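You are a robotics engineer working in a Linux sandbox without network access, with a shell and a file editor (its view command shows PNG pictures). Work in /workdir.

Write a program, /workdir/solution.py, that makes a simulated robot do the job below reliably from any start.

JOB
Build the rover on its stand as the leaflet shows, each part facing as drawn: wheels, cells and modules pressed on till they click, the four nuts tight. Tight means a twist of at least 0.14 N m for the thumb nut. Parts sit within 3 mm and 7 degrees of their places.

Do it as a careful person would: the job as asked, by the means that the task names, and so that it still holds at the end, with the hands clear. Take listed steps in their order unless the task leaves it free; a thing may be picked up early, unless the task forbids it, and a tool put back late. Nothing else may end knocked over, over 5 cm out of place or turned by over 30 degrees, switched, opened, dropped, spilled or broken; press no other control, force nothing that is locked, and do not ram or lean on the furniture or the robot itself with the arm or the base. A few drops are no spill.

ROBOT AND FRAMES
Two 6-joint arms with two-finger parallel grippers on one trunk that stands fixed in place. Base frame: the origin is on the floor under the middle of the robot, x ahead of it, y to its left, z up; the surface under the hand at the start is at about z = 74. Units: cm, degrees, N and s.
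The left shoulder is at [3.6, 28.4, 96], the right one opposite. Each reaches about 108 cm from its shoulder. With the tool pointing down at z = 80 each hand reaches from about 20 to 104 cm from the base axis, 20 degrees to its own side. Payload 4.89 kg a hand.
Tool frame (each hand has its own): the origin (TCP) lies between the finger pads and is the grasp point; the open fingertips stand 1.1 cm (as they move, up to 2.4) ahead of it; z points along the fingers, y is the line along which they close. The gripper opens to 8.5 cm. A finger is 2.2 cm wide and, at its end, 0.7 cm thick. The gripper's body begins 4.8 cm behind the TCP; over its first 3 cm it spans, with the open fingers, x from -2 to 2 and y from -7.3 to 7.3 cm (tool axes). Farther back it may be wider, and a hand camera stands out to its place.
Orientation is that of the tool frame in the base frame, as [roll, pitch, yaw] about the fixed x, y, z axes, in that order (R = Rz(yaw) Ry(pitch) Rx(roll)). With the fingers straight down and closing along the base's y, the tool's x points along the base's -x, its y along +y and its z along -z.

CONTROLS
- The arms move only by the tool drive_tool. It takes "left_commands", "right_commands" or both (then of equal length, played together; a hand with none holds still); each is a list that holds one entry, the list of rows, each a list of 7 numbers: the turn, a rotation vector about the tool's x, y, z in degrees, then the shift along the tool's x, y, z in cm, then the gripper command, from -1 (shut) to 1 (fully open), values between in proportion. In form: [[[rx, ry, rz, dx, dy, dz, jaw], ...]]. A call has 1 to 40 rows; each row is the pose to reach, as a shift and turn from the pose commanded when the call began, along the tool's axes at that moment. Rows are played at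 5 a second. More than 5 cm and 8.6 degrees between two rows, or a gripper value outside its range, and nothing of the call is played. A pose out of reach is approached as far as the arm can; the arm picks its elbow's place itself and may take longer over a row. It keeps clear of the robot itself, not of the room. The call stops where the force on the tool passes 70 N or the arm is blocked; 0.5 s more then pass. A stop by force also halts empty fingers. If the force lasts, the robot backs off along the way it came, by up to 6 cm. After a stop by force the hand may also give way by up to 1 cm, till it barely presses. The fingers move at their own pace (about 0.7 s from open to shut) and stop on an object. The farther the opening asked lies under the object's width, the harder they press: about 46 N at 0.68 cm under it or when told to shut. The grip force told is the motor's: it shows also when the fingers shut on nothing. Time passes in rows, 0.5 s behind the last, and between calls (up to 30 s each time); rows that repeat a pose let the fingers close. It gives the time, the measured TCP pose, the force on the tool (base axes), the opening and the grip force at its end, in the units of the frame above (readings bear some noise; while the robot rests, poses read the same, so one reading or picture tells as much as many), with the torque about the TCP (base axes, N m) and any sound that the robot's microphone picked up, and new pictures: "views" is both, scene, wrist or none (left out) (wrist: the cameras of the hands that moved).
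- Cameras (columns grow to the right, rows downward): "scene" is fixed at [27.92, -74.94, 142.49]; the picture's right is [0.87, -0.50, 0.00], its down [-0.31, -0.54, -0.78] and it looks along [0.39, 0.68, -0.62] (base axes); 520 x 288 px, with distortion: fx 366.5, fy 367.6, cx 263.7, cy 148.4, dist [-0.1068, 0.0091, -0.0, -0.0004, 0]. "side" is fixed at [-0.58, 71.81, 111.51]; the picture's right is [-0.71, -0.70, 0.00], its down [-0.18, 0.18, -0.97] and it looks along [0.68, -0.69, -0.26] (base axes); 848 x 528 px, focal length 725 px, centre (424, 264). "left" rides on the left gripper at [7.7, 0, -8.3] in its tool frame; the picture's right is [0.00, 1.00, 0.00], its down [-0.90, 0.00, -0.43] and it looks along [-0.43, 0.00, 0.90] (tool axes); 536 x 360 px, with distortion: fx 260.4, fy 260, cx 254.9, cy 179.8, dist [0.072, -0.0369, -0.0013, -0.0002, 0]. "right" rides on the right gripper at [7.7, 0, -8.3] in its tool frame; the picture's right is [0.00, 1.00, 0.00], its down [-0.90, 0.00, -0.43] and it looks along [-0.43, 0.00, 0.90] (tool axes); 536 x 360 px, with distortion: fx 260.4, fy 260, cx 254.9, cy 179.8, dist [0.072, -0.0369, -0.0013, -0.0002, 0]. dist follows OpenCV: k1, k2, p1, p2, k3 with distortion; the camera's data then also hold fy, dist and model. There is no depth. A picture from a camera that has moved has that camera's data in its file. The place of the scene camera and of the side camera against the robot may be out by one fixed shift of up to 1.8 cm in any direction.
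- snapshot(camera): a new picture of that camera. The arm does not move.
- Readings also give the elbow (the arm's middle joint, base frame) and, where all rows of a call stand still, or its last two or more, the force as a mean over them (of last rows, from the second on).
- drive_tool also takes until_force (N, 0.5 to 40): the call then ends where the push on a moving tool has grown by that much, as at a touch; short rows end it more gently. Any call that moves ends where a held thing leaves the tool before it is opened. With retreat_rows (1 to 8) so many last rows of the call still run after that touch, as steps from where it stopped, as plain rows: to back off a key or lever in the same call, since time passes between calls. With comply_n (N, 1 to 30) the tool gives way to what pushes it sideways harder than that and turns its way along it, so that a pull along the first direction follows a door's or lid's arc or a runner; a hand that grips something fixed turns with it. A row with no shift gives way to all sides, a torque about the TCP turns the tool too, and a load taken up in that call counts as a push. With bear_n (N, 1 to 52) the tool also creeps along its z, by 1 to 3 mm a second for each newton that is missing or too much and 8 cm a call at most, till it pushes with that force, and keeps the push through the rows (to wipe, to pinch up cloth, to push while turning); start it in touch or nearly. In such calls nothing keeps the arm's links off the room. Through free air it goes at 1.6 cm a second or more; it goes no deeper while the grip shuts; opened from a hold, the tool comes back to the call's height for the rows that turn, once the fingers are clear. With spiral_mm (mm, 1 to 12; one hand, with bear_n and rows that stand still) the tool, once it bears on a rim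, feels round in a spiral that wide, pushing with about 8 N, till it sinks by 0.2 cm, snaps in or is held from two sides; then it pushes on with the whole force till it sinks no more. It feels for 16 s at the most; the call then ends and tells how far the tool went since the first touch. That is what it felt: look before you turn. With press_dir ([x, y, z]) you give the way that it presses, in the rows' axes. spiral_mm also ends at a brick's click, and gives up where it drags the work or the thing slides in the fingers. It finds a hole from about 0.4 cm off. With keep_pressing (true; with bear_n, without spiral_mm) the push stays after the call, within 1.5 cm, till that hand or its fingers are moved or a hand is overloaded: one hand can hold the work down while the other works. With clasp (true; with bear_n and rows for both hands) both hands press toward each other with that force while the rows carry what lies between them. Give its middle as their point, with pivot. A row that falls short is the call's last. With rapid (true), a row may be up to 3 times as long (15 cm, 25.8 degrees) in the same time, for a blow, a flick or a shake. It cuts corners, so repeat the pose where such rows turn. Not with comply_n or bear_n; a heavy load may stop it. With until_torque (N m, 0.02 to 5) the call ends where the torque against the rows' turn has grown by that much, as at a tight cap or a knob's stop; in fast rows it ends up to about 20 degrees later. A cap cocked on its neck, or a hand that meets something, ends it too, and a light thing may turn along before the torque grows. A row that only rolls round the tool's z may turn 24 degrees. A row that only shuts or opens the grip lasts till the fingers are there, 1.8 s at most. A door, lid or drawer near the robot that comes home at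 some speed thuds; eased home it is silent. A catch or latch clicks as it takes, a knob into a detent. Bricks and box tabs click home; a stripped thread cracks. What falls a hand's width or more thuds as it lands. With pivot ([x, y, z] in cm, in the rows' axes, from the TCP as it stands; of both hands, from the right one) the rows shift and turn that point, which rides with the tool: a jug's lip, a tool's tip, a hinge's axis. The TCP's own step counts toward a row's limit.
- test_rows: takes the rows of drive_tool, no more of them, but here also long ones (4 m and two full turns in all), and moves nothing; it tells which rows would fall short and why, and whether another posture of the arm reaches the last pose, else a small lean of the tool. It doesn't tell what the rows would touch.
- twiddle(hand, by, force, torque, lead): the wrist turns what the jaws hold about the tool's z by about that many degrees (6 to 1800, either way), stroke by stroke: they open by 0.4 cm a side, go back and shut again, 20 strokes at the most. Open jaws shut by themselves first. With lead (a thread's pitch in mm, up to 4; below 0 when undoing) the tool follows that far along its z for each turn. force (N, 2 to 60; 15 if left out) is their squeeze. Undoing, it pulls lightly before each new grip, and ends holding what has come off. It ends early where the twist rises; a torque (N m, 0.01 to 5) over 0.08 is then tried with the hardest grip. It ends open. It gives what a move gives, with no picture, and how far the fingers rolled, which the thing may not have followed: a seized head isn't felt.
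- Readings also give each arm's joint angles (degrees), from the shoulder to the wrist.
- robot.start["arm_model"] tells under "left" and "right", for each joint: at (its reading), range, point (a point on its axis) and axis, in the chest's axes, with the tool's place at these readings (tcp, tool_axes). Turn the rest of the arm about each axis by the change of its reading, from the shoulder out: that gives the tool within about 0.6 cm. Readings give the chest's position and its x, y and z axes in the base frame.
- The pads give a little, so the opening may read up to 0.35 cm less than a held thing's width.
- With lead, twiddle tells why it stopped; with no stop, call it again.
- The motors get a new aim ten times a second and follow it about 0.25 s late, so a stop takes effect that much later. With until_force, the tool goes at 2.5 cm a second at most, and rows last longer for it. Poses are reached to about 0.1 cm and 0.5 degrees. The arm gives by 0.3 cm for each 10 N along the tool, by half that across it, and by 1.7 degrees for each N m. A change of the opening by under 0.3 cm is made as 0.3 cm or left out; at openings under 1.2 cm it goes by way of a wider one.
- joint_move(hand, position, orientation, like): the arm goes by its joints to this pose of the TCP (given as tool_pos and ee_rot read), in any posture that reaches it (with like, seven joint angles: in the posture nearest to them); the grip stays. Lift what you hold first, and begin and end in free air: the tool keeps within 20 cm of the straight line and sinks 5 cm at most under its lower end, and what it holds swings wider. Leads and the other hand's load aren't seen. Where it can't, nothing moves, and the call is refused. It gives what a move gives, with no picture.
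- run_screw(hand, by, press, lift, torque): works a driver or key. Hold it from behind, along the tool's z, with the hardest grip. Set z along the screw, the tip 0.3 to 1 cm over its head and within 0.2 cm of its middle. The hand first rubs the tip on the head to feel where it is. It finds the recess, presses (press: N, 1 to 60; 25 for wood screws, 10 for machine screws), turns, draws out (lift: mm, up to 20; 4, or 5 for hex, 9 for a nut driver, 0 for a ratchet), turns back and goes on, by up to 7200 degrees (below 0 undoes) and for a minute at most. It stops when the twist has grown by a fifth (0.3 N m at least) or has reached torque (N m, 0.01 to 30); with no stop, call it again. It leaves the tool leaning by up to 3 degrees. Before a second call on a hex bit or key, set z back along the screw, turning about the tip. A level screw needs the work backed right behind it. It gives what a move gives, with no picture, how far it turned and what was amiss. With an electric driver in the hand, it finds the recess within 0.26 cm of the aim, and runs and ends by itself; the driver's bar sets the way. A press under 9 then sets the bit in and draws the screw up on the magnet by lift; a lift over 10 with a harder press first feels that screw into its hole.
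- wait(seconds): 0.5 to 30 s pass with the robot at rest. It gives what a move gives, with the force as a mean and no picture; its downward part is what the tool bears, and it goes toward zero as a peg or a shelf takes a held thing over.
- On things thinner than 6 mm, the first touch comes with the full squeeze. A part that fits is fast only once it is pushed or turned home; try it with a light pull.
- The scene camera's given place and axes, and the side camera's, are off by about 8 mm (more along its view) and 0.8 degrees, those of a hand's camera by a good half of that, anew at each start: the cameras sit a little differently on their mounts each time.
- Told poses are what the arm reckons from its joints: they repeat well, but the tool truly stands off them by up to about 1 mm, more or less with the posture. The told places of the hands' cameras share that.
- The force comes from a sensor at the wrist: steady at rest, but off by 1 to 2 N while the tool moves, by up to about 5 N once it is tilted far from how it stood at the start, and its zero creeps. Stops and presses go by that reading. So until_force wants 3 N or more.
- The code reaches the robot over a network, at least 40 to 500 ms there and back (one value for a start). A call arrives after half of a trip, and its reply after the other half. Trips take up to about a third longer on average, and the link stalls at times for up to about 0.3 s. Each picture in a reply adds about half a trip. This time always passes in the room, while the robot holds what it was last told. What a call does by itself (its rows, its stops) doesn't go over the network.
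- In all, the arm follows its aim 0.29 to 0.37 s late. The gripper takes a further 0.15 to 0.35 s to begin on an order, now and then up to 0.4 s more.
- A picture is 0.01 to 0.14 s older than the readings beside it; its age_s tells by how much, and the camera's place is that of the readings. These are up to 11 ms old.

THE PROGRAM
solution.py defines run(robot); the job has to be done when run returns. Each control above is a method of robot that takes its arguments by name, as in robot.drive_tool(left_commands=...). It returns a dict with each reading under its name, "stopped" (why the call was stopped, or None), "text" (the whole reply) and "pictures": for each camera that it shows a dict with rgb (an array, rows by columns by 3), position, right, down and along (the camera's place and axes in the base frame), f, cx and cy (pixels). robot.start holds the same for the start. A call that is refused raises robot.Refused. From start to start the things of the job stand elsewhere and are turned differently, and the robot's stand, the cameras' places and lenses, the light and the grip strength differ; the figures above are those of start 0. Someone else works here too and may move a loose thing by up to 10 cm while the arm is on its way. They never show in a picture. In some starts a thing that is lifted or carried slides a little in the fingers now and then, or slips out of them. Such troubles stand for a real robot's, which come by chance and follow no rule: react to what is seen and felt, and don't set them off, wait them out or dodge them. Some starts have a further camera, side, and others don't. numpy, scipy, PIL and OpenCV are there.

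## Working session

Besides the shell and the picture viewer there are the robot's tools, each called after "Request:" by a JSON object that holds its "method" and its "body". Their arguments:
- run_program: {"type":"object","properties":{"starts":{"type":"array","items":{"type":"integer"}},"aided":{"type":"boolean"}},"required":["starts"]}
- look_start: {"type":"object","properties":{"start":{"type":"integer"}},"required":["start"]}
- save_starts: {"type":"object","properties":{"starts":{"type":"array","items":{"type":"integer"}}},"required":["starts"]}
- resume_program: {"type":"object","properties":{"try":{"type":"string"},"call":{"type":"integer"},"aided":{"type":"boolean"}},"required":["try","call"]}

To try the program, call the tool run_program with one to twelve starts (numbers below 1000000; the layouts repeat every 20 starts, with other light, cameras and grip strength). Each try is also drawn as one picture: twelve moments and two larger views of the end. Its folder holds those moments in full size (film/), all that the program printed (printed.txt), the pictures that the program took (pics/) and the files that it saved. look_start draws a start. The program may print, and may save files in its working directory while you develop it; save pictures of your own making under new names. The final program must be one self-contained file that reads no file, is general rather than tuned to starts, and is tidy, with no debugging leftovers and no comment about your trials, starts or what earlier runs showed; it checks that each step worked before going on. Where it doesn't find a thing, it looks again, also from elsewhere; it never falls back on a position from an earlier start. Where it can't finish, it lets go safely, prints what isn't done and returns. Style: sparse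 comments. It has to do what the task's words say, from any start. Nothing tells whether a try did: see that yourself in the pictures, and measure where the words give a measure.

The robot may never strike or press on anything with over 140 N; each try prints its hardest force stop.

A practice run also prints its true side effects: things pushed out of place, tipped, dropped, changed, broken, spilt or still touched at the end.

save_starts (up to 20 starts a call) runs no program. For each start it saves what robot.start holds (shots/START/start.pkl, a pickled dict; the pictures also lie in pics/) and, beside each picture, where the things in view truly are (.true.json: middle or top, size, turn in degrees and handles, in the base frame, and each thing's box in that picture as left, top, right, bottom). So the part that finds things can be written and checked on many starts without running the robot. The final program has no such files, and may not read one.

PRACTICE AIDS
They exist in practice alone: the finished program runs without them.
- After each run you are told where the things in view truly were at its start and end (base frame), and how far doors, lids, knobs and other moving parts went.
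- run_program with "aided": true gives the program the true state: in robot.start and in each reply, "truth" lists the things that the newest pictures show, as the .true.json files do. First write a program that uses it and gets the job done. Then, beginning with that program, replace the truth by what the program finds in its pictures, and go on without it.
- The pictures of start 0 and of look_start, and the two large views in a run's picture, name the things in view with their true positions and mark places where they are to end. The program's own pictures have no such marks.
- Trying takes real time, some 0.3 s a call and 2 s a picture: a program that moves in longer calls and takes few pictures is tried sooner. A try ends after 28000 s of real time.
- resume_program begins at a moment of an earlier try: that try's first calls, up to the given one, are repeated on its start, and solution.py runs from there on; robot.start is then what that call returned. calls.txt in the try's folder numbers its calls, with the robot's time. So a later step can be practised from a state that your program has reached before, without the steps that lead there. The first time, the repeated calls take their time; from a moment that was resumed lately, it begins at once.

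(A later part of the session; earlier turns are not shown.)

```bash
cd /workdir && ls && wc -l src/*.py dev/*.py
```

```text
dev
pics
runs
shots
solution.py
src
start0
   232 src/a_geometry.py
    24 src/b_colours.py
   189 src/c_models.py
   171 src/d_vision.py
   209 src/e_search.py
   225 src/f_world.py
   164 src/g_arm.py
   244 src/h_plan.py
   142 src/i_moves.py
   226 src/j_build.py
    32 dev/ba.py
    11 dev/crop.py
    19 dev/d1.py
    29 dev/d2.py
    17 dev/d3.py
    13 dev/d4.py
    14 dev/d5.py
    54 dev/dims.py
    18 dev/e1.py
    24 dev/e2.py
    28 dev/e3.py
    13 dev/e4.py
    18 dev/e5.py
    28 dev/fd.py
    31 dev/geo.py
    18 dev/mont.py
    42 dev/off.py
    12 dev/p1.py
     6 dev/p2.py
    11 dev/px.py
    38 dev/rec.py
     8 dev/sv.py
    20 dev/t1.py
    36 dev/t10.py
    26 dev/t11.py
    14 dev/t2.py
     3 dev/t3.py
    21 dev/t4.py
    10 dev/t5.py
    29 dev/t6.py
    17 dev/t7.py
    11 dev/t8.py
    23 dev/t9.py
    41 dev/xlib.py
  2561 total
```

```bash
cd /workdir && cat src/a_geometry.py src/b_colours.py src/c_models.py
```

```text
"""Builds the rover on its stand, in the leaflet's order.

Parts are modelled as unions of boxes and cylinders and found by fitting these models to the
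hand cameras' pictures. Grasps are planned against the same models. Units: cm, degrees, N.
"""
import functools
import itertools

import cv2
import numpy as np
from scipy.spatial import ConvexHull, cKDTree
from scipy.spatial.transform import Rotation

X, Y, Z = np.eye(3)
HANDS = ('left', 'right')
TABLE = 74.0


# ---------------------------------------------------------------- geometry

def unit(v):
    return v / np.maximum(np.linalg.norm(v, axis=-1, keepdims=True), 1e-12)


def frame(rotation=np.eye(3), origin=(0, 0, 0)):
    pose = np.eye(4)
    pose[:3, :3], pose[:3, 3] = rotation, origin
    return pose


def shift(*vector):
    return frame(origin=np.hstack(vector))


def spin(axis, degrees):
    return frame(Rotation.from_rotvec(unit(np.asarray(axis, float)) * degrees, degrees=True).as_matrix())


def inverse(pose):
    return frame(pose[:3, :3].T, -pose[:3, :3].T @ pose[:3, 3])


def apply(pose, points):
    return np.asarray(points, float) @ pose[:3, :3].T + pose[:3, 3]


def moved(pose, origin):
    return frame(pose[:3, :3], origin)


def twisted(pose, twist):
    """The pose turned about its own origin by twist[:3] (radians, base axes) and shifted by twist[3:]."""
    return frame(Rotation.from_rotvec(twist[:3]).as_matrix() @ pose[:3, :3], pose[:3, 3] + twist[3:])


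def twist_between(start, end):
    return np.r_[Rotation.from_matrix(end[:3, :3] @ start[:3, :3].T).as_rotvec(), end[:3, 3] - start[:3, 3]]


def gap(a, b):
    """Distance and angle between two poses."""
    twist = twist_between(a, b)
    return np.linalg.norm(twist[3:]), np.degrees(np.linalg.norm(twist[:3]))


def angle(a, b):
    return np.degrees(np.arccos(np.clip(unit(a) @ unit(b), -1, 1)))


def swing(source, target):
    """The least turn that takes one direction into another."""
    axis = np.cross(source, target)
    if np.linalg.norm(axis) < 1e-9:
        axis = np.cross(source, X if abs(unit(source)[0]) < 0.9 else Y)
    return spin(axis, angle(source, target))


def spaced(length, step):
    """Evenly spread values in (-1, 1) for a stretch of that length."""
    count = max(1, int(np.ceil(length / step)))
    return (np.arange(count) + 0.5) / count * 2 - 1


def box(material, xs, ys, zs):
    low, high = np.sort([xs, ys, zs]).T
    return [(False, (low + high) / 2, np.eye(3), (high - low) / 2, MATERIALS.index(material))]


def rod(material, radius, xs, ys, zs):
    """A cylinder along the one coordinate that is given as a pair."""
    spans = [np.atleast_1d(s) for s in (xs, ys, zs)]
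    along = int(np.argmax([len(s) for s in spans]))
    axes = np.roll(np.eye(3), along + 1, axis=0)
    half = np.array([radius, radius, np.ptp(spans[along]) / 2])
    return [(True, np.array([s.mean() for s in spans]), axes, half, MATERIALS.index(material))]


def both(half, middle=0.0):
    return middle - half, middle + half


def plate(material, half_x, half_y, radius, zs):
    prims = box(material, both(half_x), both(half_y - radius), zs) + box(material, both(half_x - radius), both(half_y), zs)
    for x, y in itertools.product(both(half_x - radius), both(half_y - radius)):
        prims += rod(material, radius, x, y, zs)
    return prims


def walls(material, xs, ys, zs, thickness):
    """Four walls round the opening xs by ys."""
    (x0, x1), (y0, y1), t = sorted(xs), sorted(ys), thickness
    return (box(material, (x0 - t, x0), (y0 - t, y1 + t), zs) + box(material, (x1, x1 + t), (y0 - t, y1 + t), zs)
            + box(material, (x0 - t, x1 + t), (y0 - t, y0), zs) + box(material, (x0 - t, x1 + t), (y1, y1 + t), zs))


class Shape:
    """A union of boxes and cylinders (round ones lie along their own z)."""

    def __init__(self, round_, centre, axes, half, material):
        self.round, self.centre, self.axes, self.half, self.material = round_, centre, axes, half, material

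    @classmethod
    def of(cls, prims):
        return cls(*(np.array(column) for column in zip(*prims)))

    @classmethod
    def union(cls, shapes):
        return cls(*(np.concatenate(column) for column in zip(*(s.columns() for s in shapes))))

    def columns(self):
        return self.round, self.centre, self.axes, self.half, self.material

    def __len__(self):
        return len(self.round)

    def __getitem__(self, chosen):
        return Shape(*(column[chosen] for column in self.columns()))

    def at(self, pose):
        return Shape(self.round, apply(pose, self.centre), pose[:3, :3] @ self.axes, self.half, self.material)

    def points(self, index, local):
        """Points given in units of their primitives' half sizes."""
        return self.centre[index] + np.einsum('nij,nj->ni', self.axes[index], local * self.half[index])

    def distance(self, points):
        """Signed distance of each point from the shape."""
        local = np.abs((points[None] - self.centre[:, None]) @ self.axes)
        out = local - self.half[:, None]
        out[self.round, :, 0] = np.hypot(local[self.round, :, 0], local[self.round, :, 1]) - self.half[self.round, :1]
        out[self.round, :, 1] = -1e3
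        beyond = np.maximum(out, 0)
        deepest = np.maximum(np.maximum(out[..., 0], out[..., 1]), out[..., 2])
        return (np.sqrt(np.einsum('mni,mni->mn', beyond, beyond)) + np.minimum(deepest, 0)).min(0)

    def cast(self, eye, rays):
        """For unit rays from the eye: distance to the first hit, its primitive (-1: none) and its normal."""
        count = len(rays)
        depth, index, normal = np.full(count, np.inf), np.full(count, -1), np.zeros((count, 3))
        offset = self.centre - eye
        reach = np.einsum('mi,mi->m', offset, offset) - np.einsum('mi,mi->m', self.half, self.half)
        prim, ray = np.nonzero(offset @ rays.T > np.where(reach > 0, np.sqrt(np.abs(reach)), -np.inf)[:, None])
        origin = np.einsum('mi,mij->mj', -offset, self.axes)[prim]
        way = np.einsum('ni,nij->nj', rays[ray], self.axes[prim])
        way[np.abs(way) < 1e-9] = 1e-9
        half, is_round = self.half[prim], self.round[prim]
        middle, spread = -origin / way, half / np.abs(way)
        o, w = origin[is_round, :2], way[is_round, :2]
        square = np.einsum('ni,ni->n', w, w)
        centre = -np.einsum('ni,ni->n', o, w) / square
        chord = centre ** 2 - (np.einsum('ni,ni->n', o, o) - half[is_round, 0] ** 2) / square
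        middle[is_round, :2] = centre[:, None]
        spread[is_round, :2] = np.where(chord > 0, np.sqrt(np.abs(chord)), -1.0)[:, None]
        enter = middle - spread
        face, near = enter.argmax(1), enter.max(1)
        hits = np.nonzero((near < (middle + spread).min(1)) & (near > 0))[0]
        hits = hits[np.argsort(-near[hits])]
        first = np.full(count, -1)
        first[ray[hits]] = hits
        seen = first >= 0
        hits = first[seen]
        local = -np.eye(3)[face[hits]] * np.sign(way[hits])
        side = is_round[hits] & (face[hits] < 2)
        local[side] = unit((origin[hits] + way[hits] * near[hits, None])[side] * (1, 1, 0))
        depth[seen], index[seen] = near[hits], prim[hits]
        normal[seen] = np.einsum('nij,nj->ni', self.axes[prim[hits]], local)
        return depth, index, normal

    def creases(self, step):
        """Samples along the box edges and cylinder rims: primitive, local place, local direction."""
        rows = []
        for i, half in enumerate(self.half):
            if self.round[i]:
                a = np.pi * spaced(max(2 * np.pi * half[0], 10 * step), step)
                for z in (-1, 1) if half[2] > 0.02 else (1,):
                    rows.append(np.c_[a * 0 + i, np.cos(a), np.sin(a), a * 0 + z, -np.sin(a), np.cos(a), a * 0])
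                continue
            for k in range(3):
                t = spaced(2 * half[k], step)
                for a, b in itertools.product((-1, 1), repeat=2) if half[k] > 0.06 else ():
                    place = np.roll(np.c_[t, t * 0 + a, t * 0 + b], k, axis=1)
                    rows.append(np.c_[t * 0 + i, place, np.tile(np.eye(3)[k], (len(t), 1))])
        return np.vstack(rows)

    def outlines(self, eye, step):
        """Samples along the cylinders' sides as the eye sees them, in the form of creases()."""
        rows = [np.zeros((0, 7))]
        for i in np.nonzero(self.round & (self.half[:, 2] > 0.06))[0]:
            x, y, _ = (eye - self.centre[i]) @ self.axes[i]
            if np.hypot(x, y) > 1.5 * self.half[i, 0]:
                t = spaced(2 * self.half[i, 2], step)
                for a in both(np.arccos(self.half[i, 0] / np.hypot(x, y)), np.arctan2(y, x)):
                    rows.append(np.c_[t * 0 + i, t * 0 + np.cos(a), t * 0 + np.sin(a), t, t * 0, t * 0, t * 0 + 1])
        return np.vstack(rows)

    def skin(self, step):
        """Points that cover the outer surface, edges included."""
        index, local = [], []
        for i, half in enumerate(self.half):
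            x, y, z = (np.linspace(-1, 1, int(np.ceil(2 * h / step)) + 1) for h in half)
            if self.round[i]:
                a = np.pi * spaced(max(2 * np.pi * half[0], 8 * step), step)
                grid = np.array([(np.cos(b), np.sin(b), c) for b in a for c in z]
                                + [(p, q, c) for p in x for q in y for c in (-1, 1) if p * p + q * q < 0.9])
            else:
                grid = np.stack(np.meshgrid(x, y, z), -1).reshape(-1, 3)
                grid = grid[np.abs(grid).max(1) > 0.999]
            index.append(np.full(len(grid), i))
            local.append(grid)
        points = self.points(np.concatenate(index), np.vstack(local))
        points = points[np.concatenate([self.distance(p) for p in np.array_split(points, len(points) // 2000 + 1)]) > -0.02]
        return points[np.unique(np.round(points / (0.4 * step)), axis=0, return_index=True)[1]]


# ---------------------------------------------------------------- models

# Per material, in hundredths: the colour of an upward face against the table's, then two clusters
# of its tints (share, mean, lower triangle of the covariance's root).
LOOKS = {
    'table': ((100, 100, 100), (1, -61, 1, 0, 24, -1, 2, 0, 0, 3), (99, 10, 0, 0, 14, 0, 2, 1, 0, 2)),
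    'black': ((48, 41, 47), (78, -69, 10, 7, 31, 1, 4, 3, 1, 5), (22, -94, 15, -5, 33, 1, 19, 8, -1, 13)),
    'deck': ((68, 61, 75), (97, -33, 9, 17, 15, 0, 2, 1, 0, 2), (3, -88, 6, 2, 34, 1, 9, 0, -5, 5)),
    'grey': ((124, 112, 129), (56, 27, 10, 13, 13, 0, 2, 1, 0, 2), (44, -32, 7, 4, 22, 1, 6, 1, 0, 4)),
    'steel': ((135, 124, 142), (57, 29, 9, 13, 25, -1, 3, 2, -2, 4), (43, -24, 8, 1, 15, 0, 8, 1, 1, 4)),
    'white': ((158, 142, 158), (62, 28, 10, 8, 21, 0, 3, 3, -2, 4), (38, -12, 10, 0, 20, -1, 4, 2, 0, 4)),
    'red': ((151, 55, 55), (71, -24, 88, -1, 20, -5, 10, 2, -2, 3), (29, -55, 59, -1, 41, -18, 20, 6, 0, 5)),
    'orange': ((178, 89, 46), (60, -12, 60, -53, 16, -4, 6, 8, -6, 7), (40, -63, 67, -66, 16, -3, 7, 7, -17, 9)),
    'wood': ((143, 110, 88), (39, 26, 19, -15, 10, 0, 7, 1, -3, 4), (61, 10, 28, -21, 19, 0, 3, 2, -2, 3)),
    'yellow': ((155, 125, 58), (70, 1, 22, -69, 25, -7, 7, 27, -10, 19), (30, -59, 33, -66, 25, -13, 16, 27, -17, 21)),
    'brass': ((133, 102, 42), (34, 0, 13, -28, 44, -4, 5, 19, -13, 16), (66, -56, 32, -82, 40, -2, 4, 14, -8, 16)),
    'pcb': ((38, 86, 57), (23, -7, -19, -9, 36, 14, 9, 12, 4, 4), (77, -54, -62, -34, 16, 1, 15, 1, 5, 3)),
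    'teal': ((50, 106, 117), (33, -69, -57, 3, 15, -1, 13, 1, -2, 4), (67, -11, -59, 9, 14, 3, 11, 1, -1, 2)),
    'blue': ((57, 80, 155), (90, -7, -29, 60, 16, 3, 6, -2, -3, 3), (10, -57, -24, 50, 25, 3, 8, -3, -10, 5)),
    'purple': ((97, 55, 132), (64, -21, 51, 81, 19, 0, 6, 0, 6, 5), (36, -18, 34, 56, 35, 0, 10, 0, 14, 6))}
MATERIALS = list(LOOKS)
PALETTE = np.array([look[0] for look in LOOKS.values()]) / 100


# The stand's frame: origin on the table under the chassis' middle, the motors toward +x.
# A part's frame has the stand's axes when the part is in its place (the left one of a pair).
FLOOR, DECK_TOP = 2.6, 6.6
STUDS = ((8.4, 4.6), (8.4, -4.6), (-8.2, 4.0), (-8.2, -4.0))
STUD_TOP = 7.55
CELL_ROWS = (-2.4, -5.6)
HOLDER_TOP = 1.2


def chassis_prims():
    def up(height):
        return FLOOR, FLOOR + height

    prims = plate('red', 9.5, 6.0, 1.1, (FLOOR - 0.4, FLOOR))
    for x, y in STUDS:
        prims += rod('red', 0.27, x, y, (FLOOR, 5.7)) + rod('steel', 0.29, x, y, (5.7, 7.2)) + rod('steel', 0.19, x, y, (7.2, STUD_TOP))
    for s in (-1, 1):
        prims += walls('red', (0.28, 6.92), (s * 3.58, s * 5.63), up(0.7), 0.31)
        prims += box('red', (0.2, 2.8), (s * 3.27, s * 3.58), up(2.0))
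        for xs in ((0.2, 1.1), (1.9, 2.8)):
            prims += box('red', xs, (s * 5.63, s * 5.94), up(2.0))
        for x in CELL_ROWS:
            prims += box('yellow' if s < 0 else 'black', both(0.9, x), (s * 3.35, s * 3.8), up(1.7))
            for k in (-1, 1):
                prims += box('black', (x + k * 0.98, x + k * 1.25), (s * 2.23, s * 2.88), up(1.1))
    for x in CELL_ROWS:
        prims += box('black', both(0.6, x), both(3.35), up(0.14))
    return prims


def trays_shape():
    """The stand, the module holder, the cell rack and the wheel chocks."""
    prims = box('wood', (-4.2, 10.2), (-26.3, -12.7), (0, HOLDER_TOP)) + box('wood', (-6.17, 2.23), (14.65, 23.45), (0, 0.35))
    prims += box('wood', (-3.0, 9.0), both(3.2), (0, FLOOR - 0.4))
    for x in (2.0, 6.2):
        prims += rod('steel', 0.29, x, 0, (FLOOR - 0.4, FLOOR + 0.8))
    for x, y, half_x, half_y in ((7.2, -17.3, 0.35, 1.85), (-0.6, -23.7, 0.45, 0.45), (-0.6, -16.9, 0.3, 0.75), (7.2, -23.9, 0.3, 0.85)):
        prims += box('black', both(half_x, x), both(half_y, y), both(0.01, HOLDER_TOP))
    for x, y in itertools.product((-5.23, -3.37, -0.63, 1.23), (16.45, 21.65)):
        prims += box('black', both(0.17, x), both(0.37, y), (0.35, 0.7))
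    for y in (-23.5, 23.5):
        prims += box('wood', (-17.2, -10.8), both(2.2, y), (0, 0.4))
        for x in (-15.7, -11.9):
            prims += box('black', both(0.2, x), both(1.0, y), (0.4, 1.1))
    return Shape.of(prims)


TRAYS = trays_shape()
LEAN = spin(Y, 24.5)
LEAFLET = Shape.of(box('white', (0, 0.3), both(21.1), (0, 29.8))).at(LEAN)
EASEL = Shape.union([Shape.of(box('white', (-0.15, 0.5), both(21.4), (-0.3, 30))).at(LEAN), Shape.of(box('grey', (0, 14), both(21.5), (0, 0.4)))])


def fingertip(opening):
    """How far the fingertips stand ahead of the TCP."""
    return np.sqrt(5.75 ** 2 - (opening / 2 - 0.55) ** 2) - 3.35


def finger_shape(opening, closed=None):
    """The fingers and their links in the tool frame; with closed, all that they sweep in closing so far."""
    inner = opening if closed is None else closed
    tip, back = max(fingertip(opening), fingertip(inner)), fingertip(opening)
    prims = []
    for s in (-1, 1):
        for half_x, outer, zs in ((1.1, 0.7, (back - 3.8, tip)), (1.1, 1.25, (back - 3.8, tip - 0.65)),
                                  (1.5, 2.4, (back - 4.6, tip - 3.75)), (1.95, 4.0, (back - 7.5, tip - 4.35))):
            prims += box('black', both(half_x), (s * inner / 2, s * min(opening / 2 + outer, 7.5)), zs)
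    return Shape.of(prims)


HAND_BODY = Shape.of(box('black', both(2.2), both(4.3), (-10, -4.7)) + box('black', both(2.2), both(7.5), (-10, -5.5))
                     + rod('black', 4.3, 0, 0, (-31, -8.8)) + box('black', (-6.1, 0), both(2.5), (-13, -8.0))
                     + box('black', (0, 10.5), both(2.0), (-13.2, -7.8)))


def turns(axis, count):
    return [spin(axis, 360 * k / count) for k in range(count)]


TWINS = {'deck': [spin(Z, 180)], 'board': [spin(Z, 180)], 'motor': turns(X, 4)[1:], 'wheel': [spin(Z, 180)],
         'nut': [shift(0, 0, 1.3) @ spin(X, 180)]}
STEADY = {'wheel': [Y, -Y], 'cell': [X], 'sonar': [X, -X], 'radio': [X], 'motor': [Z, -Z, Y], 'nut': [Z, X], 'spacer': [Z, X],
          'driver': [(-0.985, 0, 0.17), -Z]}


class Kind:
    """A sort of part.

    same: turns that leave it alike; keys: the colours to look for;
    grips: (closing axis, width, middle of the gripped faces, their half sizes) in its frame.
    """

    def __init__(self, name, count, prims, keys, same, grips, axis=None):
        self.name, self.count, self.shape, self.same, self.grips, self.axis = name, count, Shape.of(prims), same, grips, axis
        self.keys = [MATERIALS.index(key) for key in keys]
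        self.skin = self.shape.skin({'deck': 0.5, 'chassis': 0.3}.get(name, 0.25))
        self.middle = self.skin.mean(0)
        self.radius = np.linalg.norm(self.skin - self.middle, axis=1).max()
        self.key_middle = self.skin[self.shape[np.isin(self.shape.material, self.keys)].distance(self.skin) < 0.02].mean(0)
        self.key_height = {'wheel': 3.0, 'spacer': 2.4, 'deck': 1.8, 'motor': 1.6}.get(name, 1.2)
        self.asides = (0, -0.4, 0.4) if name in ('sonar', 'radio', 'driver', 'motor') else (0,)
        self.twins, self.steady = TWINS.get(name, []), [swing(np.array(up), Z) for up in STEADY.get(name, [Z])]
        self.least_patch = {'wheel': 2.5, 'driver': 0.3, 'nut': 0.6, 'spacer': 0.4}.get(name, 1.0)

    def squared(self, pose):
        """A round part's pose, turned about its axis so that its x lies level."""
        if self.axis is None:
            return pose
        axis = pose[:3, :3] @ self.axis
        level = unit(np.cross(axis, Z)) if abs(axis[2]) < 0.98 else unit(X - axis[0] * axis)
        return pose @ spin(self.axis, np.degrees(np.arctan2(np.cross(pose[:3, 0], level) @ axis, pose[:3, 0] @ level)))

    def turn_between(self, pose, others):
        """The least turn in degrees from one pose to each of the others."""
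        traces = np.einsum('sij,...ij->s...', (pose @ np.array(self.same))[:, :3, :3], others[..., :3, :3])
        return np.degrees(np.arccos(np.clip((traces.max(0) - 1) / 2, -1, 1)))


def deck_prims():
    prims = plate('deck', 9.5, 5.8, 1.1, (-0.4, 0)) + box('orange', both(0.45), both(2.5), (0, 2.37))
    for x, y, half_x, half_y in ((4.8, 0, 0.35, 1.85), (-4.2, 3.0, 0.45, 0.45), (-7.6, 0, 0.3, 0.76)):
        prims += walls('white', both(half_x, x), both(half_y, y), (0, 0.8), 0.3)
    for x, y in STUDS:
        prims += rod('black', 0.35, x, y, both(0.01))
    return prims


def board_prims():
    top = 0.96
    return (box('pcb', both(2.1), both(2.7), (0.8, top)) + box('black', both(1.98), both(2.58), (0, 0.8))
            + box('black', both(0.28), both(1.78), (-0.7, 0)) + walls('white', both(0.28, 0.6), both(0.82, 0.9), (top, top + 0.7), 0.31)
            + box('black', (-0.4, 0.9), (-2.1, -0.8), (top, top + 0.15)) + box('steel', (-2.05, -1.3), (0.82, 1.98), (top, top + 0.37))
            + rod('steel', 0.3, -1.4, -1.0, (top, top + 0.5)) + rod('steel', 0.3, -1.4, -1.9, (top, top + 0.5)))


def driver_prims():
    prims = (box('red', both(0.9), both(1.3), (0.6, 0.78)) + box('black', both(0.8), both(1.2), (0, 0.6))
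             + box('black', both(0.23), both(0.78), (-0.58, 0)) + box('grey', both(0.7), both(0.8), (0.78, 0.98)))
    for y in np.linspace(-0.72, 0.72, 5):
        prims += box('grey', both(0.7), both(0.08, y), (0.98, 1.7))
    return prims + box('black', both(0.66), both(0.7), (0.98, 1.66))


ONE = [np.eye(4)]
KINDS = {kind.name: kind for kind in (
    Kind('chassis', 1, chassis_prims(), ('red',), ONE, []),
    Kind('deck', 1, deck_prims(), ('orange',), ONE, [(X, 0.9, (0, 0, 1.4), (0, 2.5, 0.95))]),
    Kind('wheel', 2, rod('black', 2.78, 0, both(0.98), 0) + rod('brass', 2.2, 0, both(0.99), 0) + rod('brass', 0.62, 0, (-1.2, 0), 0),
         ('black', 'brass'), turns(Y, 24), [(X, 5.6, (0, 0, 0), (0, 1.0, 0.9))], Y),
    Kind('cell', 2, rod('purple', 0.9, 0, (-2.3, 3.25), 0) + rod('yellow', 0.9, 0, (-3.25, -2.3), 0),
         ('purple',), turns(Y, 24), [(X, 1.8, (0, 0, 0), (0, 1.1, 0.45))], Y),
    Kind('sonar', 1, box('blue', (-0.1, 0.58), both(2.19), (0.6, 2.78)) + box('black', both(0.58), both(1.1), (0, 0.6))
         + box('black', both(0.23), both(0.7), (-0.68, 0)) + rod('steel', 0.8, (-1.2, -0.1), 1.1, 1.7) + rod('steel', 0.8, (-1.2, -0.1), -1.1, 1.7),
         ('blue',), ONE, [(Y, 4.4, (0.24, 0, 1.7), (0.3, 0, 1.05))]),
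    Kind('radio', 1, box('teal', both(0.97), both(0.97), (0, 1.58)) + box('black', both(0.39), both(0.39), (-0.68, 0))
         + rod('brass', 0.3, 0, 0, (1.58, 2.0)) + rod('black', 0.27, 0, 0, (2.0, 4.45)),
         ('teal',), turns(Z, 4), [(X, 2.0, (0, 0, 0.8), (0, 0.9, 0.7))]),
    Kind('board', 1, board_prims(), ('pcb',), ONE, [(X, 4.2, (0, 0, 0.6), (0, 1.1, 0.35)), (Y, 5.4, (0, 0, 0.6), (1.1, 0, 0.35))]),
    Kind('motor', 2, box('grey', (-3.28, 0.92), both(1.0), both(1.12)) + rod('steel', 0.93, (0.92, 2.83), 0, 0)
         + rod('black', 0.93, (2.83, 3.24), 0, 0) + rod('brass', 0.26, -2.1, (1.0, 2.55), 0),
         ('grey',), ONE, [(Y, 2.0, (0.2, 0, 0), (0.7, 0, 1.1)), (X, 6.5, (0, 0, 0), (0, 0.8, 0.8))]),
    Kind('nut', 4, rod('brass', 1.08, 0, 0, (0.33, 1.3)) + rod('brass', 0.7, 0, 0, (0, 0.33)) + rod('black', 0.38, 0, 0, (-0.01, 1.31)),
         ('brass',), turns(Z, 24), [(X, 2.2, (0, 0, 0.8), (0, 0.15, 0.45))], Z),
    Kind('spacer', 4, rod('white', 0.69, 0, 0, both(1.79)) + rod('black', 0.33, 0, 0, both(1.8)),
         ('white',), [a @ b for a in turns(X, 2) for b in turns(Z, 24)], [(X, 1.4, (0, 0, 0), (0, 0.1, 1.7))], Z),
    Kind('driver', 1, driver_prims(), ('black', 'red'), turns(Z, 2),
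         [(Y, 2.6, (0, 0, 0.45), (0.8, 0, 0.33)), (X, 1.8, (0, 0, 0.45), (0, 1.1, 0.33))]))}
CHASSIS = KINDS['chassis'].shape


def placed(x, y, z, turn=np.eye(4)):
    return shift(x, y, z) @ turn


# For each step: the part, how deep it goes in, what makes it fast, what it sits on, and its places.
PLUG = 0.7
STEPS = (('motor', 2.0, None, 'chassis', [placed(3.6, 4.6, 3.76), placed(3.6, -4.6, 3.76, spin(X, 180))]),
         ('wheel', 0.95, 'click', 'chassis', [placed(1.5, 7.35, 3.76), placed(1.5, -7.35, 3.76, spin(Z, 180))]),
         ('cell', 1.6, 'click', 'chassis', [placed(x, 0, 3.74) for x in CELL_ROWS]),
         ('spacer', STUD_TOP - FLOOR, None, 'chassis', [placed(x, y, FLOOR + 1.8) for x, y in STUDS]),
         ('deck', STUD_TOP - DECK_TOP + 0.4, None, 'chassis', [placed(0, 0, DECK_TOP)]),
         ('nut', STUD_TOP - DECK_TOP, 'thread', 'chassis', [placed(x, y, DECK_TOP) for x, y in STUDS]),
         ('board', PLUG, 'click', 'deck', [placed(4.8, 0, 0.8)]),
         ('driver', 0.6, 'click', 'board', [placed(0.6, 0.9, 1.66)]),
         ('sonar', PLUG, 'click', 'deck', [placed(-7.6, 0, 0.8)]),
         ('radio', PLUG, 'click', 'deck', [placed(-4.2, 3.0, 0.8)]))
SLOTS = {'board': (7.2, -17.3), 'radio': (-0.6, -23.7), 'sonar': (-0.6, -16.9), 'driver': (7.2, -23.9)}
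```

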